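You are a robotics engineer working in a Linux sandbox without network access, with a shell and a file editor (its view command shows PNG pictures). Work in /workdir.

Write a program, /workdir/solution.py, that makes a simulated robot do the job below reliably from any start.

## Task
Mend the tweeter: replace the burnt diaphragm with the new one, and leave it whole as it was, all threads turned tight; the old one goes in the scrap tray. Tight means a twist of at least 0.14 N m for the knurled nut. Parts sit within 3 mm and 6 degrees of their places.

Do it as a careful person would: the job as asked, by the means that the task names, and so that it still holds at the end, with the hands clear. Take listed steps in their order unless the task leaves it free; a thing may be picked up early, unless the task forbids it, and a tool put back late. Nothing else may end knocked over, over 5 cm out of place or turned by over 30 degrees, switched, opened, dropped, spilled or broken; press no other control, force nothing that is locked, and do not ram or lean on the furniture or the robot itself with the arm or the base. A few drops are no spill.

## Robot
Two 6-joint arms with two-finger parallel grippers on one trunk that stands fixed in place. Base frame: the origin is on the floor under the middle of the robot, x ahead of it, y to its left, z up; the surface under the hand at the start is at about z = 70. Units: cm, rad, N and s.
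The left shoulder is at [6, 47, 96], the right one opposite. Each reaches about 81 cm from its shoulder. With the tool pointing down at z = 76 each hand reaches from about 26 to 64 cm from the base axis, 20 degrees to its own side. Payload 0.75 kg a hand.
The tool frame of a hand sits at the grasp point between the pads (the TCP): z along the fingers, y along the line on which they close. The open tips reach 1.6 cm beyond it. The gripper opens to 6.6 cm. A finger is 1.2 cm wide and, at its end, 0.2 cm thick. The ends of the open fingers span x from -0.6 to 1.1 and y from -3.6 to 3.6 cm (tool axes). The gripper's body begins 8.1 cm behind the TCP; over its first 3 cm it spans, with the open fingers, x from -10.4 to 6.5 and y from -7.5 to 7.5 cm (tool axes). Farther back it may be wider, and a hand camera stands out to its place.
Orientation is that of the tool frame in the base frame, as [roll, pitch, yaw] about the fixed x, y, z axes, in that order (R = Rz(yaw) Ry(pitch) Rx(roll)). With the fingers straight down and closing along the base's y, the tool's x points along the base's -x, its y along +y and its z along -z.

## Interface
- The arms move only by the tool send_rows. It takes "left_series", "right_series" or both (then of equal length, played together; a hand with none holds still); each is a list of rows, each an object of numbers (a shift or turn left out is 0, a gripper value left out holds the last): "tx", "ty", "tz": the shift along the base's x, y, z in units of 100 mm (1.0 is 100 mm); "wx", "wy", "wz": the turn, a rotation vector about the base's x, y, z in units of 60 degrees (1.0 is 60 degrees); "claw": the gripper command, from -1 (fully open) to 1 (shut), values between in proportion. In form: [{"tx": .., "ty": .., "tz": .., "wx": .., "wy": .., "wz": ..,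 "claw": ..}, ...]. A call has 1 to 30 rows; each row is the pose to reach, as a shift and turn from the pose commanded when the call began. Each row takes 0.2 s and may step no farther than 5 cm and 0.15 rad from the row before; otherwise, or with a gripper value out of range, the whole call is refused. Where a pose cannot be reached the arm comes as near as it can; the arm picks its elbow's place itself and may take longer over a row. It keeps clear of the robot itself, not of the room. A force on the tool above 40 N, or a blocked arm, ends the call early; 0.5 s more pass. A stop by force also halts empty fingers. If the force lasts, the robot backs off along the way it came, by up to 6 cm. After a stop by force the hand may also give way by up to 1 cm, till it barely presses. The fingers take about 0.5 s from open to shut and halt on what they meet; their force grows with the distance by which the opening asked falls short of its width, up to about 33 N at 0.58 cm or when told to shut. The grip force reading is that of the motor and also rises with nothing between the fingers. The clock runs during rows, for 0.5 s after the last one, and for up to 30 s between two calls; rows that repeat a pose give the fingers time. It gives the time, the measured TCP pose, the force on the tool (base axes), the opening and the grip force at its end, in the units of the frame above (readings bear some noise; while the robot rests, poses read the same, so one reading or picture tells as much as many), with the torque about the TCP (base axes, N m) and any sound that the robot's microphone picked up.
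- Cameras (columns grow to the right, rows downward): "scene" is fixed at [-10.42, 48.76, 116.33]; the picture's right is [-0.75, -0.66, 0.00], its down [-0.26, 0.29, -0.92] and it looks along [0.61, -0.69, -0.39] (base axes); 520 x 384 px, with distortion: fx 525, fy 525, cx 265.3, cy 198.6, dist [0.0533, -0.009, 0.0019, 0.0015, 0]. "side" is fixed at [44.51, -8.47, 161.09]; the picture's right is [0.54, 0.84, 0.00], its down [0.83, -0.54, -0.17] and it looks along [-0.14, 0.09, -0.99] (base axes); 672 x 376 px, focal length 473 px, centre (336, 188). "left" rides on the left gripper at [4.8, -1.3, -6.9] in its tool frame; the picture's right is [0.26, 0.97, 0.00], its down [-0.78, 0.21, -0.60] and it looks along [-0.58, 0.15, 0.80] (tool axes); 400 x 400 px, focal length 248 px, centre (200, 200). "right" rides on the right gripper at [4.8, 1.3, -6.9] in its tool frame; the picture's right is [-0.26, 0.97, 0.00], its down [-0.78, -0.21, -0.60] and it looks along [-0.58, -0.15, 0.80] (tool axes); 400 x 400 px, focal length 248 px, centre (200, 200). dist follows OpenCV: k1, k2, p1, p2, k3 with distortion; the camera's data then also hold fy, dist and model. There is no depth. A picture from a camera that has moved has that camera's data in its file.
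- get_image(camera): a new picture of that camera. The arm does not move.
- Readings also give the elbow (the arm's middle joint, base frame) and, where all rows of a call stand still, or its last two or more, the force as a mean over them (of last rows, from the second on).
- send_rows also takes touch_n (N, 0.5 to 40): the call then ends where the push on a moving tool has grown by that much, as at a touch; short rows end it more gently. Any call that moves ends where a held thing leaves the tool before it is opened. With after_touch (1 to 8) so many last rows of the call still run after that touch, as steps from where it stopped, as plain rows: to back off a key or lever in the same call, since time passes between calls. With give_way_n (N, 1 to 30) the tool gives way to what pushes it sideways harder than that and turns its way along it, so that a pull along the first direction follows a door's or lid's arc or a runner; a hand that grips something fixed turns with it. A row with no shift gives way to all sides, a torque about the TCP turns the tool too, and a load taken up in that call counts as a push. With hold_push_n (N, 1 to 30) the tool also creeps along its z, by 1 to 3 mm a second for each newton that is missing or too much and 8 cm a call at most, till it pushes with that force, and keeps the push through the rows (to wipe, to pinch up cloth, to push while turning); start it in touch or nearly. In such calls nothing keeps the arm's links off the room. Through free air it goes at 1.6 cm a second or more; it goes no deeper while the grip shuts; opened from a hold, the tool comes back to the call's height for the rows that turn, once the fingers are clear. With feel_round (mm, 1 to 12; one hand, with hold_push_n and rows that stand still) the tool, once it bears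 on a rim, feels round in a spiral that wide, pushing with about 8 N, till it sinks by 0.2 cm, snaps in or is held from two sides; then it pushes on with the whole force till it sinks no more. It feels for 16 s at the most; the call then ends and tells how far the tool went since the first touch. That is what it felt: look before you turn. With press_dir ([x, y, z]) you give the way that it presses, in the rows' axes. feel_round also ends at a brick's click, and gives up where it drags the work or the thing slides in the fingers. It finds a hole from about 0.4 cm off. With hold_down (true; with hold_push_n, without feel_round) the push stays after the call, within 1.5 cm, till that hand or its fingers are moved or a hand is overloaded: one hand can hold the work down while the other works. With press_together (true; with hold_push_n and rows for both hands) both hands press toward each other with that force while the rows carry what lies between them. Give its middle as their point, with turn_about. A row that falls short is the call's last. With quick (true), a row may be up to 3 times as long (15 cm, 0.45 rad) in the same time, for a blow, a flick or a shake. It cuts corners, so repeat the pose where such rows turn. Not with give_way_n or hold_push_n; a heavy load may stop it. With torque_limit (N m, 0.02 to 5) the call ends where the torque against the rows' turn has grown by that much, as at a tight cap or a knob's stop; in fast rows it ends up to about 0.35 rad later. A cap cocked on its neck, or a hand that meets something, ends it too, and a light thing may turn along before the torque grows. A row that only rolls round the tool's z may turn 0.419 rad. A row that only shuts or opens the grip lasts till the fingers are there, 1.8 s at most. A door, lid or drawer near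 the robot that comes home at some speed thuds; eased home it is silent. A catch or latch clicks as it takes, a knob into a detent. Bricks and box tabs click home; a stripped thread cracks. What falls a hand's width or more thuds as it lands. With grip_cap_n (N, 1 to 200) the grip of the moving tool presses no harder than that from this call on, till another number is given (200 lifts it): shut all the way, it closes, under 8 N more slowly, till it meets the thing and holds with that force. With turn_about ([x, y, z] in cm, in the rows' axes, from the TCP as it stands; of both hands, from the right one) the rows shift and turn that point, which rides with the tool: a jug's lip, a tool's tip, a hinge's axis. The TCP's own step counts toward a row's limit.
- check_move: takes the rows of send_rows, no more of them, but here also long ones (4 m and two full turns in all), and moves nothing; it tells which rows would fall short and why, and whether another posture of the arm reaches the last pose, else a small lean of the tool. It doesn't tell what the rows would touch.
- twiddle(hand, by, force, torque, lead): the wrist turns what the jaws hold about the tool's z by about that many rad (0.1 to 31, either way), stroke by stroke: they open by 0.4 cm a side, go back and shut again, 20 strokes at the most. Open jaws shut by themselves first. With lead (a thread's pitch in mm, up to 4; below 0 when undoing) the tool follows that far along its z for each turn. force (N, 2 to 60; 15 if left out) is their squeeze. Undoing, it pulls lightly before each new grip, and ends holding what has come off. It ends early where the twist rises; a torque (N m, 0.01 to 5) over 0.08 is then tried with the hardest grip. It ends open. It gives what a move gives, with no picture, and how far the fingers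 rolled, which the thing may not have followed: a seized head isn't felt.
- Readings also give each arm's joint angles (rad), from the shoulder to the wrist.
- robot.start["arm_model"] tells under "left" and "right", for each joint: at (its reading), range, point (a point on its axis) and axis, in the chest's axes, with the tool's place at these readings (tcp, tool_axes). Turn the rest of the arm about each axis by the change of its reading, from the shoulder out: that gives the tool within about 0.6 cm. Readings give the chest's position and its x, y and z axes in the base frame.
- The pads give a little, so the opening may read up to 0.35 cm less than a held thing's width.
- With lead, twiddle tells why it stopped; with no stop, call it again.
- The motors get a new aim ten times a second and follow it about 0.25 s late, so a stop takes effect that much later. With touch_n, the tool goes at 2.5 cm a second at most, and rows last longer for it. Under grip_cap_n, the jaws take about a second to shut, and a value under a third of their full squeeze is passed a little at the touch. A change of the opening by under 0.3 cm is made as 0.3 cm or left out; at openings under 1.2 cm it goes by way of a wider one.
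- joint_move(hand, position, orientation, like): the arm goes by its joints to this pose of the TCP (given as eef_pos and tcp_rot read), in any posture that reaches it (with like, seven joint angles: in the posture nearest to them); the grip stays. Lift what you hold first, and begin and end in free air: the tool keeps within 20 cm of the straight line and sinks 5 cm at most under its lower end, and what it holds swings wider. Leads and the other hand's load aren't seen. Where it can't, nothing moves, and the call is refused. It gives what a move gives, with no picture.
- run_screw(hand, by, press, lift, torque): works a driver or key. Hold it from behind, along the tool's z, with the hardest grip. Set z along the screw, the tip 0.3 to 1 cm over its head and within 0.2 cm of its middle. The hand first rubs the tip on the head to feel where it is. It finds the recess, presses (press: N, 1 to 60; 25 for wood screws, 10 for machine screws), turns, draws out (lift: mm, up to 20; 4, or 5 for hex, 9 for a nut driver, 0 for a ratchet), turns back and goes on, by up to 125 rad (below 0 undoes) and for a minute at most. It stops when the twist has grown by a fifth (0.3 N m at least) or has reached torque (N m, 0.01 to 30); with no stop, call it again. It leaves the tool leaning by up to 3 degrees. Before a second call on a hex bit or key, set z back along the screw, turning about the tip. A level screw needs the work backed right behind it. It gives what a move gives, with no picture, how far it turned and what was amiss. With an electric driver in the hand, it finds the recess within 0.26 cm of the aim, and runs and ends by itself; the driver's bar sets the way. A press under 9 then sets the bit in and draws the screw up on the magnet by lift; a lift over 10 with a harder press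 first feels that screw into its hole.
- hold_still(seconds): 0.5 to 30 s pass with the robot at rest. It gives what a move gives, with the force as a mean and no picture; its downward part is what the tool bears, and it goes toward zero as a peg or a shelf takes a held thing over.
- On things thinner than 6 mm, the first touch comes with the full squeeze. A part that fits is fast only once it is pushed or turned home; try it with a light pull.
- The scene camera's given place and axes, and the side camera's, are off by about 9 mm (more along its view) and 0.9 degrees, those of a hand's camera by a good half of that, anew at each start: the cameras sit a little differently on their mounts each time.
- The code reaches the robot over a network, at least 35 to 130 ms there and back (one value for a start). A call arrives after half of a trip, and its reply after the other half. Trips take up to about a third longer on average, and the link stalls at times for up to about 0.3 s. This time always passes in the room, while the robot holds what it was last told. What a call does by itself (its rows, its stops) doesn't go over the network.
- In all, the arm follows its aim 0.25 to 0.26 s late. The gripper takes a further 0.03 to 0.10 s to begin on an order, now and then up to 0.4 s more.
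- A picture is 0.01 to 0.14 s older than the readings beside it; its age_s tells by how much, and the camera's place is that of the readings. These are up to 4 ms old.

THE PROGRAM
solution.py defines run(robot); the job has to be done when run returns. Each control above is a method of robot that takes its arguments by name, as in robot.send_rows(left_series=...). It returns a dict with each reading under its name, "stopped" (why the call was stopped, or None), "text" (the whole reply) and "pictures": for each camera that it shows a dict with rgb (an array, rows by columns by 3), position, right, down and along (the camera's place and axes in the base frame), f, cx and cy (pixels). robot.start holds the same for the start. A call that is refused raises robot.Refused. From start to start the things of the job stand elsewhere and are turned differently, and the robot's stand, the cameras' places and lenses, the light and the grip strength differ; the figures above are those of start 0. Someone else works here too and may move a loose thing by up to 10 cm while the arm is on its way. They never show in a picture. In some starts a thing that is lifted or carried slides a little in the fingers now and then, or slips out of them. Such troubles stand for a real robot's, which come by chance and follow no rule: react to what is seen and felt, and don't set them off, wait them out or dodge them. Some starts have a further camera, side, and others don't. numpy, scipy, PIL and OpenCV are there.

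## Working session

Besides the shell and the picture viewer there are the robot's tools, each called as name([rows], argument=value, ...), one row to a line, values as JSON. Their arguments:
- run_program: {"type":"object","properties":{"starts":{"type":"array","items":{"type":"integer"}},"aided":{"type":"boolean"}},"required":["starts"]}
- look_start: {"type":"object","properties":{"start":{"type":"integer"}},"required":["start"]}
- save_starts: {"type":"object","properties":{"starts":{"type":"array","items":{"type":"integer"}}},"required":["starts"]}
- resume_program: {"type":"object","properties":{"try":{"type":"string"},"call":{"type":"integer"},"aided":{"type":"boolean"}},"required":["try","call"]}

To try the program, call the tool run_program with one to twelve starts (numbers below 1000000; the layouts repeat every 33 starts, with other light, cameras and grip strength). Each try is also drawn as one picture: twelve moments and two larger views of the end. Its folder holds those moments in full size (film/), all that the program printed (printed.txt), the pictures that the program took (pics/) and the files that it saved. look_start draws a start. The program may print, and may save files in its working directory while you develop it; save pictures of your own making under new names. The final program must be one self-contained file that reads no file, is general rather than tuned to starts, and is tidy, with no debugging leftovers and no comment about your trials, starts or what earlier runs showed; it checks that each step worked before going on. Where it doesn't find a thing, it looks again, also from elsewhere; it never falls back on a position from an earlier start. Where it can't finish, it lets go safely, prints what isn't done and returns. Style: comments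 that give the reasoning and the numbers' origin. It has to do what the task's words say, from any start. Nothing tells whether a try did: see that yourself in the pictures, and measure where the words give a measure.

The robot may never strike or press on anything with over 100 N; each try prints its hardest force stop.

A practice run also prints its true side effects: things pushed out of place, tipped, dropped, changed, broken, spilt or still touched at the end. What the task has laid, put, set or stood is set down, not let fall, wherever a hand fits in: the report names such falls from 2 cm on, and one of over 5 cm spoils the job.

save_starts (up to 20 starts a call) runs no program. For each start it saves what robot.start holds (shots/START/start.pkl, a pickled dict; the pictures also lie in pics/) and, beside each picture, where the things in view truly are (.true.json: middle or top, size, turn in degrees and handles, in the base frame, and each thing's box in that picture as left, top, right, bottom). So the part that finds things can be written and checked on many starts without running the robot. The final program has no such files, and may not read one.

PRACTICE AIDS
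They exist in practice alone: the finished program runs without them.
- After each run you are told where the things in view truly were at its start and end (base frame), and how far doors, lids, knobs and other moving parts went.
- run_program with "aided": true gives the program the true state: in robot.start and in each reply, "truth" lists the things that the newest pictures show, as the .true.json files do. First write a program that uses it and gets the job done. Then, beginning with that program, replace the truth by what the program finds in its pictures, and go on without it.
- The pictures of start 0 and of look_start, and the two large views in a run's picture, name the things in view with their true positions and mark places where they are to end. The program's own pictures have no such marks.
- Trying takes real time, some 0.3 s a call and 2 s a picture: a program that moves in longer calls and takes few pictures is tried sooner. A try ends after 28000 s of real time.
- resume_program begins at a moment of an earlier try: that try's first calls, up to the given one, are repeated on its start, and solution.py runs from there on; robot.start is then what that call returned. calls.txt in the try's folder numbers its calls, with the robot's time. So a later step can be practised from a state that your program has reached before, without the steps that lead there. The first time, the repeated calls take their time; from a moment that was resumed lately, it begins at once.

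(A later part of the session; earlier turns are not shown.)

```bash
cd /workdir && sed -n 420,770p src/f_job.py
```

```text
        return False

    def release(self, thing, T, place):
        """Lets go, rises clear of the thing and sees that it lies as meant."""
        arm = thing.arm
        arm.rest(thing.kind.opening)
        thing.lies(T, place)
        clear = STUD_TOP + 0.9 - T[2, 3] if place == STUDS else 3.0 if place == IN_TRAY else thing.kind.top + 0.8
        arm.move(raised(arm.tool(), clear), speed=0.8)
        self.see_lying(arm, self.look(arm), thing)

    def set_down(self, thing, target, place):
        """Sets a thing down on the board or in the tray, unless something is in the way."""
        arm = thing.arm
        above = raised(target, CARRY_HEIGHT)
        self.carry(thing, above)
        self.see_held(thing)
        arm.settle(above @ inv(thing.grip), side=0.3, height=0.5, yaw=0.05, tries=6)
        if self.lower(thing, target, 0.5, 0.6):
            arm.land(target @ inv(thing.grip))
        self.feel_held(thing)
        if thing.pose[2, 3] > target[2, 3] + 0.4:
            self.see_held(thing)
        # The lowest thing that could lie in the way is 0.9 cm high.
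        if thing.pose[2, 3] < target[2, 3] + 0.7:
            return self.release(thing, flat(*thing.pose[:2, 3], target[2, 3], yaw_of(thing.pose)), place)
        if place == IN_TRAY:
            raise Lost(self.room.tray, "is not under the hand")
        print(f"Something lies where the {thing.name} was to go.")
        self.room.taken.append(target[:2, 3])
        self.back_off()

    def aim_at_studs(self, thing, above):
        """Brings a held part's holes over the studs. The holes leave 1 mm of play."""
        arm = thing.arm
        for side in (0.15, 0.06, 0.06):
            seen = self.see_held(thing)
            arm.settle(above @ inv(thing.grip), thing.grip[:3, 3], side, 0.25,
                       1 if thing.kind.round else 0.012, landing=STUD_TOP, tries=10)
        miss = arm.miss(above @ inv(thing.grip), thing.grip[:3, 3], STUD_TOP)
        return seen and np.linalg.norm(miss[3:5]) < 0.12

    def sink_onto_studs(self, thing, target):
        """Lowers a part from just over the studs as far as it goes; True if that is its seat,
        or for a nut the thread's start."""
        stop = raised(target, NUT_FREE if thing.kind is NUT else 0)
        for _ in range(3):
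            before = thing.pose[2, 3]
            thing.arm.sink(before - STUD_TOP + 0.55, thing.grip[:3, 3])
            if thing.pose[2, 3] < STUD_TOP - 0.3 or thing.pose[2, 3] > before - 0.06:
                break

        def is_on(height):
            return (self.see_held(thing) and thing.pose[2, 3] < height and tilt_of(thing.pose) < 0.12
                    and np.linalg.norm((thing.pose - stop)[:2, 3]) < 0.3)

        return is_on(STUD_TOP - 0.15) and self.lower(thing, stop, -0.25, 0.25) and is_on(stop[2, 3] + 0.2)

    def onto_studs(self, thing, target):
        """Threads a held part onto the studs; one that lands on a stud's end is lifted and
        aimed again. False if it needs a new grip."""
        arm = thing.arm
        above = raised(target, STUD_TOP + 0.45 - target[2, 3])
        self.carry(thing, raised(above, 0.5))
        for _ in range(5):
            if self.aim_at_studs(thing, above) and self.sink_onto_studs(thing, target):
                return True
            arm.move(raised(above, 0.3) @ inv(thing.grip), speed=0.4, free=False)
            if tilt_of(thing.kind.grasps[thing.grasp] @ thing.grip) > 0.15:
                break
        return False

    # ---- things that lie badly

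    def drag(self, thing):
        """Draws a thing that leaves no room for the fingers into the open, by a light press on it."""
        arm, tool, shift = self.room.plan_drag(self.arms, thing)
        self.take_turn(arm)
        self.travel(arm, raised(tool, 2.5), FULL_WIDTH)
        self.look(arm)
        arm.rest(SHUT)
        arm.settle(raised(tool, 0.8), side=0.2, height=0.3, yaw=0.1, tries=6)
        arm.land(tool)
        arm.move(shifted(raised(arm.tool(), -0.4), shift), speed=0.3, free=False)
        thing.lies(shifted(thing.pose, shift), ASKEW)
        raise Lost(thing, "has been drawn into the open")

    def right(self, thing):
        """Takes a thing that lies askew and lays it on a free spot, as near to level as the hand
        can lean. It is then looked at anew: what lay upside down may need more turns."""
        plan = self.room.plan_pick(self.arms, thing)
        if plan is None:
            return self.drag(thing)
        arm, tool, width = plan
        target = self.room.plan_righting(arm, thing, inv(tool) @ thing.pose, width)
        rise = apply(thing.pose, thing.kind.hull)[:, 2].max() + 1.5 - apply(tool, (0, 0, TIP))[2]
        above = shifted(tool, rise / way_out(tool)[2] * way_out(tool))
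        self.take_turn(arm)
        self.travel(arm, above, width + PLAY + 0.3)
        self.look(arm)
        for goal in (above, tool):
            arm.move(goal, speed=0.6)
            arm.settle(goal, side=0.2, height=0.15, yaw=0.06, tries=6)
        self.grip(arm, thing, width, 0.7)
        thing.held(arm, 0)
        arm.move(raised(arm.tool(), 1.2), speed=0.4, free=False)
        self.carry(thing, raised(target, CARRY_HEIGHT))
        arm.settle(raised(target, CARRY_HEIGHT) @ inv(thing.grip), side=0.4, height=0.5, yaw=0.1, tries=4)
        if self.lower(thing, target, 0.5, 0.6):
            arm.land(target @ inv(thing.grip))
        arm.rest(width + PLAY + 0.3)
        thing.lies(thing.pose, ASKEW)
        arm.move(withdrawn(arm.tool()), speed=0.4)
        raise Lost(thing, "lay askew and has been laid down anew")

    # ---- the nuts

    def regrip(self, arm, nut, angle, climbed):
        """Opens, rolls the wrist back for a stroke and grips a nut anew. The arm's command is
        left alone while it is near enough, for the joints creep after each new one."""
        arm.roll((angle, nut.kind.opening))
        tips = nut.seat[:3, 3] + UP * (0.5 + 0.8 * climbed)
        for _ in range(4):
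            miss = tips - apply(arm.tool(), (0, 0, TIP))
            if abs(miss[2]) < 0.33 and np.linalg.norm(miss[:2]) < 0.25:
                break
            arm.settle(downward(tips + UP * TIP, yaw_of(arm.tool())), side=0.14, height=0.22, yaw=1, tries=8)
            arm.rest()
        arm.roll((angle, SHUT))
        self.feel_nut(arm, nut)

    def feel_nut(self, arm, nut):
        if abs(arm.width - nut.kind.width) > 0.4:
            self.give_up_grip(arm, nut, "is not between the fingers")

    def unscrew(self, arm, nut):
        """Turns a nut off its thread; a light pull after each late stroke tells when."""
        arm.rest()
        for stroke in range(16):
            climbed = min(0.07 * stroke, NUT_FREE)
            self.regrip(arm, nut, STROKE, climbed)
            arm.roll((-STROKE, SHUT))
            self.feel_nut(arm, nut)
            if stroke >= 6:
                before = arm.tool()
                arm.move(raised(before, 0.5), free=False)
                risen = arm.tool()[2, 3] - before[2, 3]
                if risen > 0.25:
                    nut.rest = raised(nut.seat, NUT_FREE + risen)
                    return
                arm.rest()
        self.give_up_grip(arm, nut, "doesn't come off")

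    def screw_down(self, arm, nut):
        """Starts a nut that is held against its thread and runs it down till the twist rises."""
        nut.lies(nut.seat, STUDS)
        for stroke in range(24):
            if stroke:
                self.regrip(arm, nut, -STROKE, max(NUT_FREE - 0.07 * stroke, 0))
            # The first stroke may be too short to catch the thread; by the 11th it has missed.
            pressed = stroke in (1, 11, 12)
            if pressed:
                arm.move(raised(arm.tool(), -0.2), free=False)
            # The stop comes 0.25 s late, so the strokes slow down where the seat is due.
            ran = arm.roll((STROKE, SHUT), pace=0.41 if stroke < 6 else 0.25, torque_limit=0.1)
            if pressed or not stroke or not ran:
                arm.rest(nut.kind.opening)
            if not ran and stroke >= 5:
                return self.leave_nut(arm, nut)
        self.give_up_grip(arm, nut, "doesn't run down")

    def leave_nut(self, arm, nut):
        self.doubt_magnet()
        arm.move(raised(arm.tool(), 2.0))
        self.see_lying(arm, self.look(arm), nut)

    def twist_nut(self, arm, nut):
        """Turns a nut on in small steps with one grip, and gives the twist that it stood.
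        One reading scatters by 0.04 N m, so this is the best mean of three in a row."""
        angle = min(arm.rolled(), STROKE - 1.2)
        self.regrip(arm, nut, angle, 0.0)
        start, twists, best = arm.tool(), [0.0, 0.0], 0.0
        for step in range(1, 15):
            if not arm.roll((angle + 0.08 * step, SHUT)):
                break
            twists.append(arm.twist_felt())
            best = max(best, np.mean(twists[-3:]))
            # Fingers that slip on the knurl walk off it sideways.
            if best > 2 * TIGHT or np.linalg.norm((arm.tool() - start)[:2, 3]) > 0.2:
                break
        arm.rest(nut.kind.opening)
        return best

    def tighten(self, nut):
        """Turns a seated nut on with up to three grips, and gives the twist that it stood."""
        for _ in range(4):
            self.bring(nut, STUDS)
            arm, grasp = self.room.plan(self.arms, nut, STUDS)[:2]
            try:
                self.approach(arm, nut, NUT.grasps[grasp])
                for _ in range(3):
                    best = self.twist_nut(arm, nut)
                    if best > TIGHT + 0.09:
                        break
                    if best < 0.08:
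                        # It was stopped short of its seat.
                        self.regrip(arm, nut, -STROKE, 0.0)
                        arm.roll((STROKE, SHUT), pace=0.25, torque_limit=0.1)
                        arm.rest(nut.kind.opening)
                self.leave_nut(arm, nut)
                return best
            except Lost as news:
                self.recover(news)
        return 0.0

    def tighten_both(self):
        """Tightens the nuts by turns, since each presses the stack away from under the other.
        The wrist's own friction makes up to 0.05 N m of a reading, so that much over TIGHT
        is needed; a wider margin is tried for first."""
        for nut in self.room.nuts:
            self.tighten(nut)
        for margin in (0.09, 0.07, 0.05, 0.05):
            twists = [self.tighten(nut) for nut in self.room.nuts]
            if min(twists) > TIGHT + margin:
                return
        raise Trouble(f"the nuts stood only {twists[0]:.2f} and {twists[1]:.2f} N m")

    # ---- the steps

    def advance(self, thing, place):
        """Takes the next step in bringing a thing to a place."""
        if thing.place == ASIDE and not self.can_take(thing):
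            return self.right(thing)
        arm, grasp, target, at = self.room.plan(self.arms, thing, place)
        if thing.place != HELD:
            if at == IN_TRAY:
                self.see_from_above(self.room.tray)
            if not self.approach(arm, thing, thing.kind.grasps[grasp]):
                return
            if thing.kind is NUT and thing.place == place == STUDS:
                self.grip(arm, thing, thing.kind.width)
                self.screw_down(arm, thing)
            else:
                self.take(arm, thing, grasp)
            return
        self.take_turn(arm)
        if at == STUDS:
            if not self.onto_studs(thing, target):
                self.bring(thing, ASIDE)
            elif thing.kind is NUT:
                self.screw_down(arm, thing)
            else:
                self.release(thing, target, STUDS)
        else:
            self.set_down(thing, target, at)
            if at == IN_TRAY:
                self.see_from_above(self.room.tray)

    def recover(self, news):
        print(f"Looking again: {news}.")
        self.back_off()
        for thing in self.room.things:
            # An empty hand sees more.
            if thing.place == HELD and thing is not news.thing:
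                try:
                    self.bring(thing, ASIDE)
                except Trouble as trouble:
                    print(f"Searching with a full hand: {trouble}.")
        news.thing.lose()

    def can_take(self, thing):
        return any(np.isfinite(self.room.strain(arm, thing, [thing.pose], thing.place)).any() for arm in self.arms)

    def bring(self, thing, place):
        """Brings a thing to a place, and finds again whatever is lost on the way."""
        for _ in range(20):
            try:
                for each in self.room.things:
                    if each.pose is None:
                        self.find(each)
                    if each.place == ASKEW:
                        self.right(each)
                if self.room.is_at(thing, place) and not (place == IN_TRAY and thing.fell and self.can_take(thing)):
                    return
                self.advance(thing, place)
            except Lost as news:
                self.recover(news)
        raise Trouble(f"the {thing.name} couldn't be brought {place}")

    def check_scrap(self):
        """Someone may have moved the tray or the old part since it was put there."""
        for thing in (self.room.tray, self.room.burnt):
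            try:
                self.see_from_above(thing)
            except Lost as news:
                self.recover(news)
                self.find(thing)
        self.bring(self.room.burnt, IN_TRAY)

    def steps(self):
        """The job's steps in their order, each with its name."""
        room = self.room

        def step(name, thing, place):
            return name, lambda: self.bring(thing, place)

        return ([("find the parts", self.survey)]
                + [step(f"take off the {nut.name}", nut, ASIDE) for nut in room.nuts]
                + [step("take off the cover", room.cover, ASIDE),
                   step("scrap the burnt diaphragm", room.burnt, IN_TRAY),
                   step("fit the new diaphragm", room.new, STUDS),
                   step("fit the cover", room.cover, STUDS)]
                + [step(f"run down the {nut.name}", nut, STUDS) for nut in room.nuts]
                + [("tighten the nuts", self.tighten_both), ("check the scrap tray", self.check_scrap)])

    def let_go(self):
        """Sets down whatever is held, on a free spot or else right below, and opens."""
        arm = self.working
        if arm is not None and not self.held_by(arm):
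            arm.rest(max(arm.width, NUT.opening))
        self.back_off()
        for thing in self.room.things:
            if thing.place == HELD:
                arm = thing.arm
                try:
                    _, _, spot, _ = self.room.plan(self.arms, thing, ASIDE)
                    self.set_down(thing, spot, ASIDE)
                except (Trouble, Lost) as news:
                    print(f"While letting go: {news}.")
                if thing.place == HELD:
                    self.lower(thing, flat(*thing.pose[:2, 3], 0, yaw_of(thing.pose)), 0.0, 0.6)
                    arm.rest(thing.kind.opening)
                    thing.lies(thing.pose, ASIDE)
                    self.back_off()


def run(robot):
    job = Job(robot)
    steps = job.steps()
    try:
        while steps:
            steps[0][1]()
            del steps[0]
        print("The tweeter is mended, its nuts are tight and the burnt diaphragm is in the scrap tray.")
    except (Trouble, Lost, robot.Refused) as trouble:
        print(f"Stopped: {trouble}. Not done: {', '.join(name for name, _ in steps)}.")
        job.let_go()
    job.take_turn(None)
```

```bash
cd /workdir && cat src/d_arm.py
```

```text
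# ---------------------------------------------------------------- an arm

FULL_WIDTH = 6.6
LEAST_SLACK = 0.7      # cm short of full stretch, which leaves the elbow bent by 0.3 rad
STROKE = 2.85          # rad that the wrist may roll to either side; its range is 3.05
SHOULDER, WRIST, PITCH, ROLL = 1, [3, 4, 5], 4, 5


def claw_for(width):
    return float(np.clip(1 - 2 * width / FULL_WIDTH, -1, 1))


class Arm:
    """One arm, moved by the true pose of its tool in the room.

    The readings are off by a steady error in each joint. Those errors, the robot's place
    in the room and the camera's seat on its mount are the state of a Kalman filter that
    each picture of the magnet improves. Friction leaves each joint a dead band; it is fed
    forward, and what is left is learned from the readings.
    """

    def __init__(self, robot, side):
        self.robot, self.side = robot, side
        self.sign = 1 if side == "left" else -1
        self.chain = Chain(robot.start, side)
        self.read(robot.start)
        self.command = self.chain.forward(self.q)
        self.aim, self.ready = self.q.copy(), self.q.copy()
        # Joint errors, base shift and yaw, twist of the camera, lean of the arm's mount.
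        self.state = np.zeros(18)
        self.covariance = np.diag(np.r_[[0.035] * 6, 4.0, 4.0, 1.0, 0.06, [0.007] * 3, [0.4] * 3, 0.01, 0.01] ** 2)
        self.last_seen = self.q.copy()
        self.learned, self.kick = np.zeros((2, 6)), np.full(6, 0.005)
        s = -self.sign
        axes = np.array([[-0.256 * s, 0.967, 0], [-0.778, -0.207 * s, -0.597], [-0.578, -0.153 * s, 0.802]])
        self.nominal_mount = pose((4.8, 1.3 * s, -6.9), Rotation.from_matrix(axes.T).as_matrix())

    # ---- where the tool is

    def read(self, reply):
        """Joins the read angles and the read pose, whose angles scatter alike (0.6 mrad) and
        whose place scatters by 0.12 mm. The pose alone says little about a stretched elbow."""
        self.reply = reply
        q = np.array(reply[self.side + "_joint angles"])[self.chain.used]
        R = Rotation.from_euler("xyz", reply[self.side + "_tcp_rot"]).as_matrix()
        T, J = self.chain.forward(q, True)
        weight = np.repeat([1, 0.0006 / 0.012], 3)
        error = weight * np.r_[turn_vector(R @ T[:3, :3].T), reply[self.side + "_eef_pos"] - T[:3, 3]]
        J = J * weight[:, None]
        self.q = q + np.linalg.solve(J.T @ J + np.eye(6), J.T @ error)
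        self.width = float(reply[self.side + "_gripper_width"])

    def base(self, state=None):
        state = self.state if state is None else state
        return flat(*state[6:10]) @ turned(np.eye(4), (*state[16:], 0), self.chain.shoulder)

    def origin(self):
        """Where the robot stands in the room."""
        return self.state[6:9]

    def mount(self, state=None):
        state = self.state if state is None else state
        return twist(state[10:16]) @ self.nominal_mount

    def tool(self, state=None):
        state = self.state if state is None else state
        return self.base(state) @ self.chain.forward(self.q + state[:6])

    def camera(self, state=None):
        return self.tool(state) @ self.mount(state)

    def joints_for(self, T, near):
        return self.chain.inverse(inv(self.base()) @ T, near, self.state[:6])

    def slack(self, T):
        """How much farther the wrist could stretch at a pose, or at each of many. Low down,
        the shoulder's stop keeps the upper arm from pointing at the wrist."""
        chain = self.chain
        wrist = apply(inv(self.base()), T[..., :3, 3] - chain.hand * T[..., :3, 2]) - chain.shoulder
        out, up = np.linalg.norm(wrist[..., :2], axis=-1), wrist[..., 2]
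        # LEAST_SLACK alone keeps the shoulder 0.03 to 0.07 rad off its stop; 0.02 less will do.
        rise = np.maximum(np.arctan2(up, out), chain.least_rise - self.state[SHOULDER] - 0.02)
        return chain.fore - np.hypot(out - chain.upper * np.cos(rise), up - chain.upper * np.sin(rise))

    def roll_for(self, T):
        """How far the wrist is rolled, clockwise, at upright poses: it makes up the difference
        between the arm's heading and the tool's."""
        out = T[..., :2, 3] - apply(self.base(), self.chain.shoulder)[:2]
        return wrap(np.arctan2(out[..., 1], out[..., 0]) - np.arctan2(-T[..., 0, 1], T[..., 1, 1]))

    def bend(self, T):
        """The angle between forearm and tool at each of some poses."""
        upper, fore = self.chain.upper, self.chain.fore
        wrist = T[:, :3, 3] - self.chain.hand * T[:, :3, 2] - apply(self.base(), self.chain.shoulder)
        far, out = np.linalg.norm(wrist, axis=1), np.linalg.norm(wrist[:, :2], axis=1)
        cosine = (upper ** 2 + far ** 2 - fore ** 2) / (2 * upper * far)
        rise = np.arctan2(wrist[:, 2], out) + np.arccos(np.minimum(cosine, 1))
        forearm = wrist - upper * np.c_[wrist[:, :2] * (np.cos(rise) / out)[:, None], np.sin(rise)]
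        return np.arccos(np.clip((forearm * T[:, :3, 2]).sum(axis=1) / fore, -1, 1))

    def cheapest(self, poses, costs):
        """The number of the cheapest of some leaning poses that the joints reach, or None."""
        for k in np.argsort(costs)[:min(np.isfinite(costs).sum(), 60)]:
            T = poses[k]
            q = self.joints_for(T, self.joints_for(downward(T[:3, 3] + UP * 5, yaw_of(T)), self.ready))
            miss = untwist(inv(T) @ self.base() @ self.chain.forward(q + self.state[:6]))
            in_range = 0 < q[PITCH] < self.chain.limits[PITCH, 1] - 0.1 and abs(wrap(q[ROLL])) < STROKE
            if np.abs(miss).max() < 0.02 and in_range:
                return k
        return None

    def within_reach(self, T, pivot=None):
        """Leans a pose, about its fingertips or a pivot, till the elbow stays a little bent."""
        pivot = apply(T, (0, 0, TIP)) if pivot is None else pivot
        axis = np.cross(pivot - apply(self.base(), self.chain.shoulder), UP)
        for _ in range(200):
            if self.slack(T) > LEAST_SLACK:
                break
            T = turned(T, 0.003 * axis / np.linalg.norm(axis), pivot)
        return T

    def jacobian(self, point):
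        """How the joints turn the tool and shift one of its points, in the room."""
        T, J = self.chain.forward(self.q + self.state[:6], True)
        J[3:] += np.cross(J[:3].T, T[:3, :3] @ point).T
        R = self.base()[:3, :3]
        return np.vstack([R @ J[:3], R @ J[3:]])

    # ---- seeing

    def picture(self):
        picture = Picture(self.robot.get_image(camera=self.side)["pictures"][self.side])
        if not self.knows_mount() and self.width > FULL_WIDTH - 0.1:
            self.see_fingers(picture)
        picture.camera = self.camera()
        return picture

    def own_solids(self):
        return [apply(inv(self.mount()), solid) for solid in finger_solids(self.width)]

    def absorb(self, predict, fit_with, noise):
        """One step of the filter. predict gives a thing's pose in the camera's frame from a
        state; fit_with fits it to the picture from that pose and its covariance."""
        prior = predict(self.state)
        H = np.array([untwist(inv(prior) @ predict(self.state + 1e-5 * e)) / 1e-5 for e in np.eye(len(self.state))]).T
        S = H @ self.covariance @ H.T + noise
        fit = fit_with(prior, S)
        if fit is not None:
            gain = self.covariance @ H.T @ np.linalg.inv(S)
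            self.state = self.state + gain @ untwist(inv(prior) @ fit.pose)
            self.covariance = self.covariance - gain @ (S - fit.covariance) @ gain.T
        return fit

    def knows_mount(self):
        return self.covariance[15, 15] < 0.1 ** 2

    def see_fingers(self, picture):
        """Finds the camera's seat from the outlines of the open fingers. Only strong edges
        count, since the fingers' own facets offer a false fit some 5 mm away."""
        table = finger_edges(self.width)

        def model(eye):
            return table

        def fit_with(prior, S):
            starts = [picture.search(model, [shifted(prior, (0, 0, z))], None, 40) for z in np.arange(-1.5, 1.6, 0.5)]
            fits = [picture.fit(model, prior, S, None, start, (12, 8, 5, 3, 2, 2), least=25) for start in starts]
            best = max(fits, key=lambda fit: fit.share)
            return best if best.share > 0.75 else None

        self.absorb(lambda state: inv(self.mount(state)), fit_with, spread(2e-4, 0.003))

    def doubt_magnet(self):
        """Work on the tweeter may shift it by 1 mm and turn it by a degree between its cleats."""
        swing = 0.015 * np.array([-self.state[7], self.state[6], 0, 1])
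        self.covariance[6:10, 6:10] += np.outer(swing, swing) + np.diag([0.08, 0.08, 0, 0]) ** 2

    def see_magnet(self, picture, solids, met=0.75, surprise=np.inf):
        """Corrects the arm's place from the magnet's edges, if so large a share of them is met
        within so many pixels of where they were expected. Solids (room) may hide them."""
        # The links sag a little differently in each posture.
        moved = min(np.abs(self.q - self.last_seen)[:5].max(), 0.5)
        self.covariance[:6, :6] += np.eye(6) * (0.0003 + 0.004 * moved) ** 2

        def hidden_at(T):
            return picture.mask(self.own_solids() + [apply(T, solid) for solid in solids])

        def fit_with(prior, S):
            J = picture.trace(magnet_edges, prior, None)[3]
            if len(J) < 20:
                return None
            doubt = float(np.sqrt(np.einsum("pi,ij,pj->p", J, S, J).max()))
            start = prior
            if doubt > 2.5:
                starts = [prior @ flat(0, 0, z, yaw) for z in (0, -0.8, 0.8, -1.6, 1.6)
                          for yaw in (0, -0.04, 0.04, -0.08, 0.08)][:25 if doubt > 6 else 1]
                start = picture.search(magnet_edges, starts, picture.mask(self.own_solids()),
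                                       2 * int(min(1.5 * doubt, 25)))
                start = picture.fit(magnet_edges, prior, S, hidden_at(start), start, (8, 6, 4)).pose
            fit = picture.fit(magnet_edges, prior, S, hidden_at(start), start, (4, 3, 2, 2))
            off = np.abs(J @ untwist(inv(prior) @ fit.pose)).max()
            return fit if fit.share > met and fit.count >= 20 and off < surprise else None

        # The read pose itself scatters by about 0.25 mm and 0.5 mrad.
        fit = self.absorb(lambda state: inv(self.camera(state)), fit_with, spread(5e-4, 0.025))
        if fit is not None:
            self.last_seen = self.q.copy()
            picture.camera = inv(fit.pose)
        return fit

    def seek_magnet(self, picture, solids):
        """Fits the magnet with more and more doubt, first of its place and then of the joints.
        Doubt invites false fits, so nearly all edges must then be met."""
        fit, covariance = self.see_magnet(picture, solids), self.covariance.copy()
        for joints in (0.0, 0.015):
            if fit is None:
                self.doubt_magnet()
                self.covariance[:6, :6] += np.eye(6) * joints ** 2
                fit = self.see_magnet(picture, solids, met=0.9)
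        if fit is None:
            self.covariance = covariance
        return fit

    # ---- moving

    def band(self, q):
        """By how much each joint's command must lead it to turn it backward and forward.
        Measured with test moves; the shoulder's grows with the weight that it carries."""
        reach = np.linalg.norm((self.chain.forward(q)[:3, 3] - self.chain.shoulder)[:2])
        middle = np.array([0.5, -0.55 * reach, -4, 1, -1, 0])
        half = np.array([2.5, 9 + 0.245 * reach, 8, 3, 4, 3])
        return np.array([middle - half, middle + half]) / 1000 + self.learned

    def send(self, rows, end, **options):
        """Sends rows that end at a commanded pose. A stop leaves the command at a pose that
        no reading tells, so it is then set anew, to where the arm rests."""
        self.read(self.robot.send_rows(**{self.side + "_series": rows}, **options))
        self.command = end
        if not self.reply["stopped"]:
            return True
        self.reset_command(self.chain.forward(self.q + self.band(self.q).mean(axis=0)))
        return False

    def play(self, aims, claw=None, **options):
        """Sends joint aims as rows, adding rows where a step would be too long."""
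        poses, last = [], self.command
        for aim in aims:
            T = self.chain.forward(aim)
            step = untwist(inv(last) @ T)
            count = max(1, int(np.ceil(max(np.linalg.norm(step[:3]) / 0.145, np.linalg.norm(step[3:]) / 4.8))))
            poses += [between(last, T, k / count) for k in range(1, count + 1)]
            last = T
        for first in range(0, len(poses), 30):
            rows = []
            for T in poses[first:first + 30]:
                shift = (T[:3, 3] - self.command[:3, 3]) / 10
                spin = turn_vector(T[:3, :3] @ self.command[:3, :3].T) / (np.pi / 3)
                row = dict(zip(("tx", "ty", "tz", "wx", "wy", "wz"), map(float, np.r_[shift, spin])))
                if claw is not None:
                    row["claw"] = float(claw)
                rows.append(row)
            if not self.send(rows, T, **options):
                return False
        self.aim = np.array(aims[-1])
        return True

    def roll(self, *steps, pace=0.41, **options):
        """Works the wrist's roll and the jaws alone. Each step is an angle to roll to
        (clockwise from above, by pace a row) and an opening that the jaws take first."""
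        rows, first = [], self.chain.clockwise * self.aim[ROLL]
        angle = first
        for goal, width in steps:
            for at in np.linspace(angle, goal, int(np.ceil(abs(goal - angle) / pace)) + 1):
                spin = self.command[:3, 2] * (at - first) / (np.pi / 3)
                rows.append(dict(zip(("wx", "wy", "wz", "claw"), map(float, np.r_[spin, claw_for(width)]))))
            angle = goal
        self.aim[ROLL] = self.chain.clockwise * angle
        return self.send(rows, self.command @ pose(R=turn(UP * (angle - first))), **options)

    def rolled(self):
        return self.chain.clockwise * self.q[ROLL]

    def twist_felt(self):
        """The torque that resists a clockwise roll."""
        return -float(self.chain.forward(self.q)[:3, 2] @ self.reply[self.side + "_wrist_torque"])

    def reset_command(self, T):
        """Goes to a pose of the base frame by joint_move, which leaves the command known."""
        like = np.zeros(7)
        self.aim = self.chain.inverse(T, self.q)
        like[self.chain.used] = self.aim
        self.read(self.robot.joint_move(hand=self.side, position=T[:3, 3].tolist(), like=like.tolist(),
                                        orientation=Rotation.from_matrix(T[:3, :3]).as_euler("xyz").tolist()))
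        self.command = T

    def follow(self, path, claw=None, free=True):
        """Leads the joints along a path, each from the side of its band that it goes to."""
        before = self.q.copy()
        points = np.array([before] + list(path))
        way, aims = np.zeros(6), []
        for k in range(1, len(points)):
            # A joint turns round only for more than its stick-slip of some 2 mrad.
            ahead = points[min(k + 2, len(points) - 1)] - points[k - 1]
            way = np.where(np.abs(ahead) > 0.002, np.sign(ahead), way)
            band = self.band(points[k])
            aims.append(points[k] + band.mean(axis=0) + way * (band[1] - band[0]) / 2)
        if not self.play(aims + aims[-1:], claw):
            return False
        if free:
            for j in np.flatnonzero(way):
                miss = points[-1, j] - self.q[j]
                if way[j] * (self.q[j] - before[j]) > 0.003 or way[j] * miss > 0.003:
                    self.learned[int(way[j] > 0), j] += 0.5 * np.clip(miss, -0.015, 0.015)
                    self.learned[int(way[j] < 0), j] += 0.2 * np.clip(miss, -0.015, 0.015)
            self.learned = np.clip(self.learned, -0.025, 0.025)
        return True

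    def route(self, goals, speed):
        """Joint angles along straight lines through these poses, by speed cm a row."""
        path, start, q = [], self.tool(), self.q
        for goal in map(self.within_reach, goals):
            end = q
            for share in (0.5, 1):
                end = self.joints_for(between(start, goal, share), end)
            detour = np.eye(6)[ROLL] * (wrap(end[ROLL]) - end[ROLL])
            count = int(np.ceil(max(np.linalg.norm(goal[:3, 3] - start[:3, 3]) / speed,
                                    np.abs(end + detour - q).max() / 0.13, 1)))
            for share in np.arange(1, count + 1) / count:
                q = self.joints_for(self.within_reach(between(start, goal, share)), q)
                path.append(q + share * detour)
            # A repeated row keeps the lagging arm from cutting the corner.
            path.append(path[-1])
            start, q = goal, path[-1]
        # Near full stretch the elbow would have to whip open. Stopped from that, the forearm
        # swings on by 1 cm and takes a second to sink back, which the motors' readings don't show.
        return [q for a, b in zip([self.q] + path, path[:-1])
                for q in np.linspace(a, b, 2 + int(np.abs(b - a)[:3].max() / 0.11))[1:]]

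    def sweep(self, start, goal):
        """Poses, about 1 cm or 0.15 rad apart, that the tool passes between two."""
        rolls = self.roll_for(np.array([start, goal]))
        detour = rolls[1] - rolls[0] - wrap(rolls[1] - rolls[0])
        count = int(max(np.linalg.norm((goal - start)[:3, 3]), abs(rolls[1] - rolls[0]) / 0.15)) + 2
        return [between(start, goal, share) @ flat(0, 0, 0, share * detour) for share in np.linspace(0, 1, count)]

    def move(self, *goals, speed=2.5, claw=None, free=True):
        return self.follow(self.route(goals, speed), claw, free)

    def nudge(self, change):
        """Turns joints by a few mrad. A short kick breaks the static friction; after it each
        command rests in the middle of its band, where the joint doesn't creep."""
        band = self.band(self.q)
        half = (band[1] - band[0]) / 2
        goal, way = self.q + change, np.sign(change)
        rest = goal + band.mean(axis=0)
        self.play([rest + way * (half + self.kick), rest + way * half * 0.6])
        self.kick = np.clip(self.kick + 0.6 * way * (goal - self.q), -0.003, 0.012)

    def miss(self, goal, point, landing):
        """The turn and shift that a point of the tool lacks. With a landing height it is
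        judged where the shoulder alone would bring it down to that height."""
        T = self.tool()
        at, wanted = apply(T, point), apply(goal, point)
        if landing is not None:
            arc = self.jacobian(point)[3:, SHOULDER]
            at[:2] += arc[:2] / arc[2] * (landing - at[2])
        return np.r_[turn_vector(goal[:3, :3] @ T[:3, :3].T), wanted - at]

    def settle(self, goal, point=(0, 0, TIP), side=0.07, height=0.15, yaw=0.03, landing=None, tries=16):
        """Brings a point of the tool to its place at goal, within these bounds. The whole arm
        comes to some mm; the shoulder then sets the height, and the wrist, whose friction is
        least, does the rest."""
        point = np.array(point, float)
        goal = self.within_reach(goal, apply(goal, point))
        for _ in range(tries):
            miss = self.miss(goal, point, landing)
            off = np.linalg.norm(miss[3:5])
            if abs(miss[5]) > 0.8 or np.linalg.norm(miss[:2]) > 0.025 or off > 0.45:
                aside = self.miss(goal, point, None)[3:] - miss[3:]
                self.move(shifted(goal, -aside), speed=0.8)
            elif abs(miss[5]) > height:
                self.follow([self.q + np.eye(6)[SHOULDER] * miss[5] / self.jacobian(point)[5, SHOULDER]])
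            elif off > side or abs(miss[2]) > yaw:
                J = self.jacobian(point)[[2, 3, 4]][:, WRIST]
                change = np.zeros(6)
                change[WRIST] = np.linalg.solve(J, miss[[2, 3, 4]])
                least = np.array([0.6 * side / self.chain.hand] * 2 + [0.6 * yaw])
                change[WRIST] *= np.abs(change[WRIST]) > least
                self.nudge(change)
            else:
                return True
        return False

    def sink(self, depth, point=(0, 0, TIP)):
        """Lowers the tool by the shoulder alone, along an arc that miss() foresees."""
        band = self.band(self.q)
        change = -depth / self.jacobian(np.array(point, float))[5, SHOULDER]
        first = self.q + band.mean(axis=0)
        first[SHOULDER] = self.q[SHOULDER] + band[1, SHOULDER]
        count = max(2, int(depth / 0.2))
        self.play([first + np.eye(6)[SHOULDER] * change * min(k / count, 1) for k in range(count + 2)])

    def rest(self, width=None):
        """Takes all push off the joints, so that the arm stays where it is; may set the opening."""
        rest = self.q + self.band(self.q).mean(axis=0)
        self.play([rest] * (1 if width is None else 3), None if width is None else claw_for(width))

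    def wait(self):
        self.read(self.robot.hold_still(seconds=1.0))

    def land(self, goal):
        """Lowers what is held till it bears: the soft arm then stays above its aim, and
        pushes with some 15 N for each cm."""
        for depth in (0.25, 0.5, 0.75):
            self.move(raised(goal, -depth), speed=0.3, free=False)
            if self.tool()[2, 3] > goal[2, 3] - depth + 0.22:
                return
```

```bash
cd /workdir && ./build.sh final && cmp solution.py old/final_038.py && echo same && wc -l solution.py && cat x11.py && cat src/dev.py | head -130; ls runs | tail -12
```

```text
same
2241 solution.py
MODE=RNG.choice(MODES)
def want_drop(thing):
    n=DROP['n']
    if MODE=='none' or sum(n.values())>=MAXDROP: return False
    return (thing.kind is NUT)==(MODE=='nut') and n.get(thing.name,0)<(2 if MODE=='nut' else 1) and RNG.random()<PDROP
def truth_of(job,thing,at):
    name={'cover':'black back cover'}.get(thing.name,'knurled nut' if 'nut' in thing.name else thing.name)
    if name not in DEV['truth']: return None,None
    m=DEV['truth']['driver magnet'][0]; M=flat(*m['centre'][:2],71.2,np.radians(m['yaw']+90))
    return min([(apply(inv(M),t['centre']),t) for t in DEV['truth'][name]],key=lambda x:np.linalg.norm(x[0][:2]-at[:2]))
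@patch(Job,'likely_pose')
def _(old,s,sights,thing,near):
    T,q=old(s,sights,thing,near); c=apply(T,UP*thing.kind.top/2); p,t=truth_of(s,thing,c)
    print(f' {hd()} MATCH {thing.name} pics {[x.picture.id for x in sights]} at {c} t{np.degrees(tilt_of(T)):.0f} sure {q:.2f}'+('' if p is None else f" | true {p} t{t['tilt']}"))
    DEV.setdefault('falls',[]).append(dict(name=thing.name,near=near,T=T,q=q,centre=p,truth=t,pics=[x.picture.id for x in sights]))
    return T,q
@patch(Job,'examine')
def _(old,s,thing,point):
    r=old(s,thing,point); print(f' {hd()} EXAMINE {thing.name} {r} {thing.place}'); return r
@patch(Job,'find')
def _(old,s,thing):
    t0=DEV['time']; old(s,thing)
    if thing.fell:
        c=apply(thing.pose,UP*thing.kind.top/2); p,t=truth_of(s,thing,c)
        print(f"found {thing.name[:5]} {thing.place} {c.round(1)} t{np.degrees(tilt_of(thing.pose)):.0f}"+('' if p is None else f" err {np.linalg.norm(p-c):.1f} t{t['tilt']}"))
@patch(Room,'plan_pick')
def _(old,s,arms,thing):
    r=old(s,arms,thing); print(f' {hd()} PICK {thing.name}',None if r is None else f"{r[0].side} at {r[1][:3,3]} tool tilt {180-np.degrees(tilt_of(r[1])):.0f} lean {180-np.degrees(tilt_of(inv(thing.pose)@r[1])):.0f} w{r[2]}"); return r
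@patch(Room,'plan_righting')
def _(old,s,arm,thing,grip,width):
    r=old(s,arm,thing,grip,width); print(f' {hd()} RIGHTING to',fmt(r)); return r
@patch(Room,'plan_drag')
def _(old,s,arms,thing):
    r=old(s,arms,thing); print(f' {hd()} DRAG',r[0].side,r[1][:3,3],r[2]); return r
print('mode',MODE) if LOG else None

# ---- development wrapper
import pickle, time, os, base64, copy, traceback
np.set_printoptions(precision=2,suppress=True,linewidth=200)
DEV=dict(pics=[],calls=[],n=0,truth={},checkpoints={})
import builtins
LOG=open('log.txt','w') if __name__!='__main__' else None
def print(*a):
    builtins.print(*a,file=LOG,flush=True)
    if not str(a[0]).startswith((' ','#','=','fingers')): builtins.print(*a)
class Proxy:
    def __init__(s,r): s.r=r; s.start=r.start; s.note(r.start); s.Refused=r.Refused
    def note(s,o):
        seen={}
        for t in o.get('truth') or []:
            if 'centre' in t: seen.setdefault(t['name'],[]).append(t)
        DEV['truth'].update(seen); DEV['time']=o.get('time') or DEV.get('time'); DEV['fresh']=set(seen)
    def __getattr__(s,name):
        f=getattr(s.r,name)
        def g(**k):
            o=f(**k); DEV['n']+=1; s.note(o)
            if name!='get_image':
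                if o.get('stopped'): print(f'   #{DEV["n"]} t={o["time"]} STOPPED',o['stopped'][:150])
                snd=[l for l in o['text'].split('\n') if 'sound' in l.lower() or 'hear' in l.lower() or 'microph' in l.lower()]
                if snd: print(f'   #{DEV["n"]} t={o["time"]} SOUND',snd)
            return o
        return g
def true_pose(thing,near=None):
    T=DEV['truth']; n={'cover':'black back cover'}.get(thing.name,'knurled nut' if 'nut' in thing.name else thing.name)
    if n not in T or 'driver magnet' not in T: return None
    m=T['driver magnet'][0]; M=flat(*m['centre'][:2],71.2,np.radians(m['yaw']+90))
    c=[(inv(M)@flat(*t['centre'][:2],t['centre'][2]-t['size'][2]/2,np.radians(t['yaw']+90)),t['tilt']) for t in T[n]]
    return min(c,key=lambda x:np.linalg.norm((x[0]-near)[:3,3])) if near is not None else c[0]
def fmt(T): return f"{T[:3,3]} y{np.degrees(yaw_of(T)):.1f} t{np.degrees(tilt_of(T)):.1f}"
def versus(thing,T):
    t=true_pose(thing,T)
    return '' if t is None else f" true {t[0][:3,3]} y{np.degrees(yaw_of(t[0])):.0f} t{t[1]}"
def rd(A):
    r=A.reply; s=A.side
    return f"tool {A.tool()[:3,3]} w{A.width} g{r[s+'_grip_force']} F{r[s+'_wrist_force']} M{r[s+'_wrist_torque']} lag{np.round(1000*(A.aim-A.q)).astype(int)}"
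def near_nut(A):
    t=true_pose(DEV['job'].room.nuts[0],A.tool())
    return '' if t is None else f"nut {t[0][:3,3]} y{np.degrees(yaw_of(t[0])):.0f} t{t[1]}"+('' if 'knurled nut' in DEV['fresh'] else ' stale')
def hd(): return f"#{DEV['n']} t={DEV['time']}"
def patch(cls,name):
    def deco(f):
        old=getattr(cls,name,None); setattr(cls,name,lambda s,*a,**k:f(old,s,*a,**k))
    return deco
@patch(Arm,'picture')
def _(old,s):
    p=old(s); p.fits=[]; p.id=len(DEV['pics'])
    DEV['pics'].append(dict(rgb=p.rgb,side=s.side,q=s.q.copy(),state=s.state.copy(),cov=s.covariance.copy(),width=s.width,camera=p.camera.copy(),mount=s.mount(),fits=p.fits,t=s.reply['time'],call=DEV['n'],truth=copy.deepcopy(DEV['truth']),
        things=[(t.name,t.place,None if t.pose is None else t.pose.copy()) for t in DEV['job'].room.things],f=p.f,centre=p.centre))
    return p
@patch(Picture,'fit')
def _(old,s,model,prior,cov,hidden=None,*a,**k):
    f=old(s,model,prior,cov,hidden,*a,**k)
    if hasattr(s,'fits'): s.fits.append(dict(name=getattr(model,'__name__','?'),T=f.pose,prior=prior,cov=cov,share=f.share,count=f.count,px=s.trace(model,f.pose,hidden)[0].astype(np.float32)))
    return f
@patch(Arm,'play')
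def _(old,s,aims,claw=None,**k):
    r=old(s,aims,claw,**k)
    DEV['calls'].append(dict(side=s.side,t=s.reply['time'],q=s.q.copy(),aim=s.aim.copy(),tool=s.tool(),width=s.width,n=len(aims),learned=s.learned.copy(),call=DEV['n']))
    return r
@patch(Arm,'roll')
def _(old,s,*a,**k):
    r=old(s,*a,**k); print(f'   {hd()} roll {s.rolled():.3f}',rd(s),near_nut(s)); return r
@patch(Arm,'reset_command')
def _(old,s,*a,**k):
    b=s.tool(); r=old(s,*a,**k); print(f'   {hd()} reset moved {(s.tool()-b)[:3,3]}',rd(s)); return r
@patch(Arm,'sink')
def _(old,s,*a,**k):
    r=old(s,*a,**k); print(f'   {hd()} sink {a[0]:.2f}',rd(s)); return r
@patch(Arm,'move')
def _(old,s,*a,**k):
    r=old(s,*a,**k)
    if not k.get('free',True): print(f'   {hd()} push to {a[-1][:3,3]}',rd(s))
    return r
@patch(Arm,'rest')
def _(old,s,w=None,**k):
    r=old(s,w,**k)
    if w==0: print(f'   {hd()} shut',rd(s))
    return r
@patch(Arm,'see_magnet')
def _(old,s,picture,solids,**k):
    c=s.camera(); f=old(s,picture,solids,**k)
    if f is None:
        if picture.fits: print(f'   {hd()} pic {picture.id} {s.side[0]} magnet not seen',[(round(x["share"],2),x['count']) for x in picture.fits if x['name']=='magnet_edges'])
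    else:
        d=picture.camera@inv(c); DEV['pics'][picture.id]['camera']=picture.camera.copy()
        print(f'   {hd()} pic {picture.id} {s.side[0]} magnet {f.share:.2f}/{f.count} innov mm',np.round(10*(apply(d,s.tool()[:3,3])-s.tool()[:3,3]),1),'deg',np.round(np.degrees(turn_vector(d[:3,:3])),1))
    return f
@patch(Arm,'settle')
def _(old,s,goal,point=(0,0,TIP),*a,**k):
    n=DEV['n']; r=old(s,goal,point,*a,**k); point=np.array(point,float); m=s.miss(s.within_reach(goal,apply(goal,point)),point,k.get('landing'))
    if DEV['n']>n: print(f'   {hd()} settle {r} calls {DEV["n"]-n} miss mm',np.round(10*m[3:],1),'deg',np.round(np.degrees(m[:3]),1))
    return r
@patch(Job,'measure')
def _(old,s,arm,picture,thing,expected,*a,**k):
    n=len(picture.fits); T=old(s,arm,picture,thing,expected,*a,**k)
    print(f'   {hd()} pic {picture.id} {thing.name} ({thing.place})',' '.join(f"{x['share']:.2f}/{x['count']}" for x in picture.fits[n:]),'NOT SEEN at '+fmt(expected) if T is None else fmt(T)+f' d{(T-expected)[:3,3]}',versus(thing,expected))
    return T
@patch(Room,'plan')
def _(old,s,arms,thing,place):
    r=old(s,arms,thing,place); print(f' {hd()} PLAN {thing.name} {place}: {r[0].side} grasp yaw {np.degrees(yaw_of(thing.pose@thing.kind.grasps[r[1]])):.0f} lean {180-np.degrees(tilt_of(thing.kind.grasps[r[1]])):.0f} -> {fmt(r[2])} {r[3]}'); return r
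def checkpoint(job,k):
    rb=job.arms[0].robot
    for a in job.arms: a.robot=None; a.reply={x:y for x,y in a.reply.items() if x!='pictures'}
    def plain(o): return {x:y for x,y in o.__dict__.items() if x not in('chain','kind','arm')}
    DEV['checkpoints'][k]=copy.deepcopy(dict(k=k,n=DEV['n'],truth=DEV['truth'],arms=[plain(a) for a in job.arms],things=[plain(t) for t in job.room.things],working=job.working and job.arms.index(job.working),
        extra={x:y for x,y in job.__dict__.items() if x not in('robot','arms','room','working')},start={x:y for x,y in rb.start.items() if x!='pictures'}))
    for a in job.arms: a.robot=rb
    print(f'=== checkpoint {k} at call {DEV["n"]} t={DEV["time"]}')
def restore(robot):
    c=pickle.loads(base64.b64decode(RESUME)); now=robot.start; robot.start=c['start']; job=Job(robot); DEV['n']=c['n']; DEV['truth']={**c['truth'],**DEV['truth']}
    for a,d in zip(job.arms,c['arms']): a.__dict__.update(d); a.robot=robot
    for a in job.arms if c.get('reread') else ():
        a.command=a.chain.forward(a.aim); a.read(now)
    for t,d in zip(job.room.things,c['things']): t.__dict__.update(d)
    job.__dict__.update(c['extra']); job.working=None if c['working'] is None else job.arms[c['working']]
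    return job,c['k']
038_start2785
038_start2880
038_start2975
038_start3070
039_start36
039_start40
039_start41
039_start45
039_start48
039_start52
039_start57
039_start61
```

run_program(starts=[4001,4102])

```text
start 4001: the program ran to its end; ended at 897 s after 555 calls; force stops 0; side effects: none; picture: runs/040_start4001/film.png
truly, at the start (base frame, cm): new diaphragm middle [40.2, -20.5, 72.0], turned -112.0 degrees; black back cover middle [43.5, -2.0, 76.0], turned -90.0 degrees; knurled nut middle [43.5, 1.0, 77.5], turned -90.0 degrees; knurled nut middle [43.5, -5.0, 77.5], turned -90.0 degrees; burnt diaphragm middle [43.5, -2.0, 75.2], turned -90.0 degrees; scrap top [44.5, 13.0, 71.6], turned -90.0 degrees; driver magnet middle [43.5, -2.0, 74.6], turned -90.0 degrees; tweeter leaflet middle [61.0, -2.0, 84.5], turned -90.0 degrees; scrap tray middle [44.5, 13.0, 72.6], turned -90.0 degrees; service board middle [51.0, -2.0, 71.0], turned -90.0 degrees; small yellow t-shirt middle [41.2, -42.1, 72.6], its own corners (two of the hem, then the upper outer ends) [[43.0, -42.9, 70.1], [39.6, -37.1, 70.1], [37.4, -33.4, 70.5], [47.8, -49.4, 70.1]], the middle of its top edge [41.1, -30.6, 70.1], 24% lying open; paint brush middle [66.0, -38.0, 70.8], turned 5.0 degrees
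truly, at the end (base frame, cm): new diaphragm middle [43.6, -2.0, 75.2], turned 89.0 degrees; black back cover middle [43.5, -2.1, 76.0], turned -91.0 degrees; knurled nut middle [43.6, 1.0, 77.5], turned 172.0 degrees; knurled nut middle [43.5, -5.0, 77.5], turned 155.0 degrees; burnt diaphragm middle [44.8, 12.8, 72.4], turned 90.0 degrees; scrap top [44.6, 13.0, 71.6], turned -90.0 degrees; small yellow t-shirt middle [41.2, -42.1, 72.6], its own corners (two of the hem, then the upper outer ends) [[43.0, -42.9, 70.1], [39.6, -37.1, 70.1], [37.4, -33.4, 70.5], [47.8, -49.4, 70.1]], the middle of its top edge [41.1, -30.6, 70.1], 24% lying open; scrap tray middle [44.6, 13.0, 72.6], turned -90.0 degrees; driver magnet middle [43.6, -2.0, 74.6], turned -91.0 degrees; service board middle [51.1, -2.0, 71.0], turned -90.0 degrees
Looking again: the new diaphragm has slipped out of the fingers.
Looking again: the new diaphragm lay askew and has been laid down anew.
The tweeter is mended, its nuts are tight and the burnt diaphragm is in the scrap tray.

start 4102: the program ran to its end; ended at 686 s after 440 calls; force stops 0; side effects: none; picture: runs/040_start4102/film.png
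truly, at the start (base frame, cm): new diaphragm middle [32.5, -12.5, 72.0], turned -16.0 degrees; black back cover middle [33.5, -2.0, 76.0], turned -90.0 degrees; knurled nut middle [33.5, 1.0, 77.5], turned -90.0 degrees; knurled nut middle [33.5, -5.0, 77.5], turned -90.0 degrees; burnt diaphragm middle [33.5, -2.0, 75.2], turned -90.0 degrees; scrap top [34.5, 13.0, 71.6], turned -90.0 degrees; scrap tray middle [34.5, 13.0, 72.6], turned -90.0 degrees; tweeter leaflet middle [51.0, -2.0, 84.5], turned -90.0 degrees; driver magnet middle [33.5, -2.0, 74.6], turned -90.0 degrees; service board middle [41.0, -2.0, 71.0], turned -90.0 degrees; small yellow t-shirt middle [31.2, -42.1, 72.6], its own corners (two of the hem, then the upper outer ends) [[33.0, -42.9, 70.1], [29.6, -37.1, 70.1], [27.4, -33.4, 70.5], [37.8, -49.4, 70.1]], the middle of its top edge [31.1, -30.6, 70.1], 24% lying open; paint brush middle [56.0, -38.0, 70.8], turned 5.0 degrees; sponge middle [70.1, -21.1, 71.6]
truly, at the end (base frame, cm): new diaphragm middle [33.5, -1.9, 75.2], turned 88.0 degrees; black back cover middle [33.6, -1.9, 76.0], turned -92.0 degrees; knurled nut middle [33.6, 1.0, 77.5], turned -150.0 degrees; knurled nut middle [33.5, -5.0, 77.5], turned -151.0 degrees; burnt diaphragm middle [34.1, 13.0, 72.4], turned -89.0 degrees; scrap top [34.1, 13.0, 71.6], turned -90.0 degrees; small yellow t-shirt middle [31.2, -42.1, 72.6], its own corners (two of the hem, then the upper outer ends) [[33.0, -42.9, 70.1], [29.6, -37.1, 70.1], [27.4, -33.4, 70.5], [37.8, -49.4, 70.1]], the middle of its top edge [31.1, -30.6, 70.1], 24% lying open; scrap tray middle [34.1, 13.0, 72.6], turned -90.0 degrees; driver magnet middle [33.5, -2.0, 74.6], turned -91.0 degrees; paint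 brush middle [56.0, -38.0, 70.8], turned 5.0 degrees; tweeter leaflet middle [51.0, -2.0, 84.5], turned -90.0 degrees; service board middle [41.0, -2.0, 71.0], turned -90.0 degrees
The tweeter is mended, its nuts are tight and the burnt diaphragm is in the scrap tray.
```

```bash
cd /workdir && cmp solution.py old/final_038.py && echo "final in place" && diff -rq src old/src_038; ls runs | tail -3; ls runs/040_start4001; tail -30 runs/039_start36/log.txt | cut -c1-220
```

```text
final in place
039_start61
040_start4001
040_start4102
calls.txt
film
film.png
pics
printed.txt
solution.py
   #117 t=258.6 pic 25 cover (in the hand) 0.98/82 [0.16 0.   7.95] y-0.0 t0.1 d[-0.01  0.09  0.11]  true [0.1  0.   7.95] y-0 t0
 #117 t=258.6 PLAN cover aside: left grasp yaw -90 lean 0 -> [-9.3  6.5  0. ] y-0.0 t0.0 aside
   #119 t=265.6 shut tool [-6.85  4.59 10.03] w0.0 g26.4 F[-1.1, 2.8, -0.5] M[-0.02, 0.05, 0.01] lag[ -1 -24  -9   2   0  -4]
 #119 t=265.6 DROP cover at [-6.82  4.91  7.86]
Looking again: the cover has slipped out of the fingers.
   #121 t=269.0 pic 26 l magnet 0.77/64 innov mm [-0.3  0.4  0.3] deg [-0.  0.  0.]
   #123 t=270.9 pic 27 l magnet 0.85/75 innov mm [-0.2  0.2 -0.2] deg [0. 0. 0.]
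   #125 t=274.3 pic 28 l magnet 0.82/76 innov mm [0.4 0.4 0.5] deg [-0. -0.  0.]
 #125 t=274.3 MATCH cover pics [26, 27, 28] at [-5.43  3.19  2.25] t46 sure 0.91 | true [-5.5  3.2  2.2] t43
 #125 t=274.3 MATCH cover pics [26, 27, 28] at [9.59 0.22 7.38] t122 sure 0.36 | true [-5.5  3.2  2.2] t43
 #125 t=274.3 MATCH cover pics [26, 27, 28] at [-5.38  3.11  2.04] t34 sure 0.89 | true [-5.5  3.2  2.2] t43
 #125 t=274.3 MATCH cover pics [26, 27, 28] at [ 9.32 13.43  4.75] t87 sure 0.13 | true [-5.5  3.2  2.2] t43
   #127 t=282.0 pic 29 l magnet 0.77/60 innov mm [ 0.5  0.1 -0.6] deg [-0.1  0.1  0. ]
   #129 t=284.6 pic 30 l magnet not seen [(0.54, 39)]
   #131 t=286.4 pic 31 l magnet not seen [(0.59, 41), (0.56, 41)]
   #131 t=286.4 pic 31 l magnet not seen [(0.59, 41), (0.56, 41), (0.57, 42), (0.58, 38)]
   #131 t=286.4 pic 31 l magnet not seen [(0.59, 41), (0.56, 41), (0.57, 42), (0.58, 38), (0.41, 58), (0.41, 63)]
   #133 t=290.0 pic 32 l magnet not seen [(0.75, 60), (0.75, 60)]
   #135 t=291.8 pic 33 l magnet 0.79/61 innov mm [-0.3 -0.3 -0.9] deg [ 0.1 -0.1 -0.2]
   #137 t=294.7 pic 34 l magnet not seen [(0.71, 75)]
   #139 t=296.5 pic 35 l magnet not seen [(0.71, 76)]
   #139 t=296.5 pic 35 l magnet not seen [(0.71, 76), (0.74, 76)]
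   #139 t=296.5 pic 35 l magnet not seen [(0.71, 76), (0.74, 76), (0.71, 77), (0.72, 76)]
   #141 t=300.7 pic 36 l magnet 0.76/66 innov mm [-0.2 -0.2  1. ] deg [-0.1 -0.   0.1]
 #141 t=300.7 MATCH cover pics [29, 31, 33, 35, 36] at [-5.41  3.24  2.14] t43 sure 0.90 | true [-5.5  3.2  2.2] t43
 #141 t=300.7 EXAMINE cover True askew
found cover askew [-5.4  3.2  2.1] t43 err 0.1 t43
 #141 t=300.7 PICK cover None
Stopped: no hand can take the cover as it lies. Not done: take off the cover, scrap the burnt diaphragm, fit the new diaphragm, fit the cover, run down the right nut, run down the left nut, tighten the nuts, check the sc
end 306.9
```

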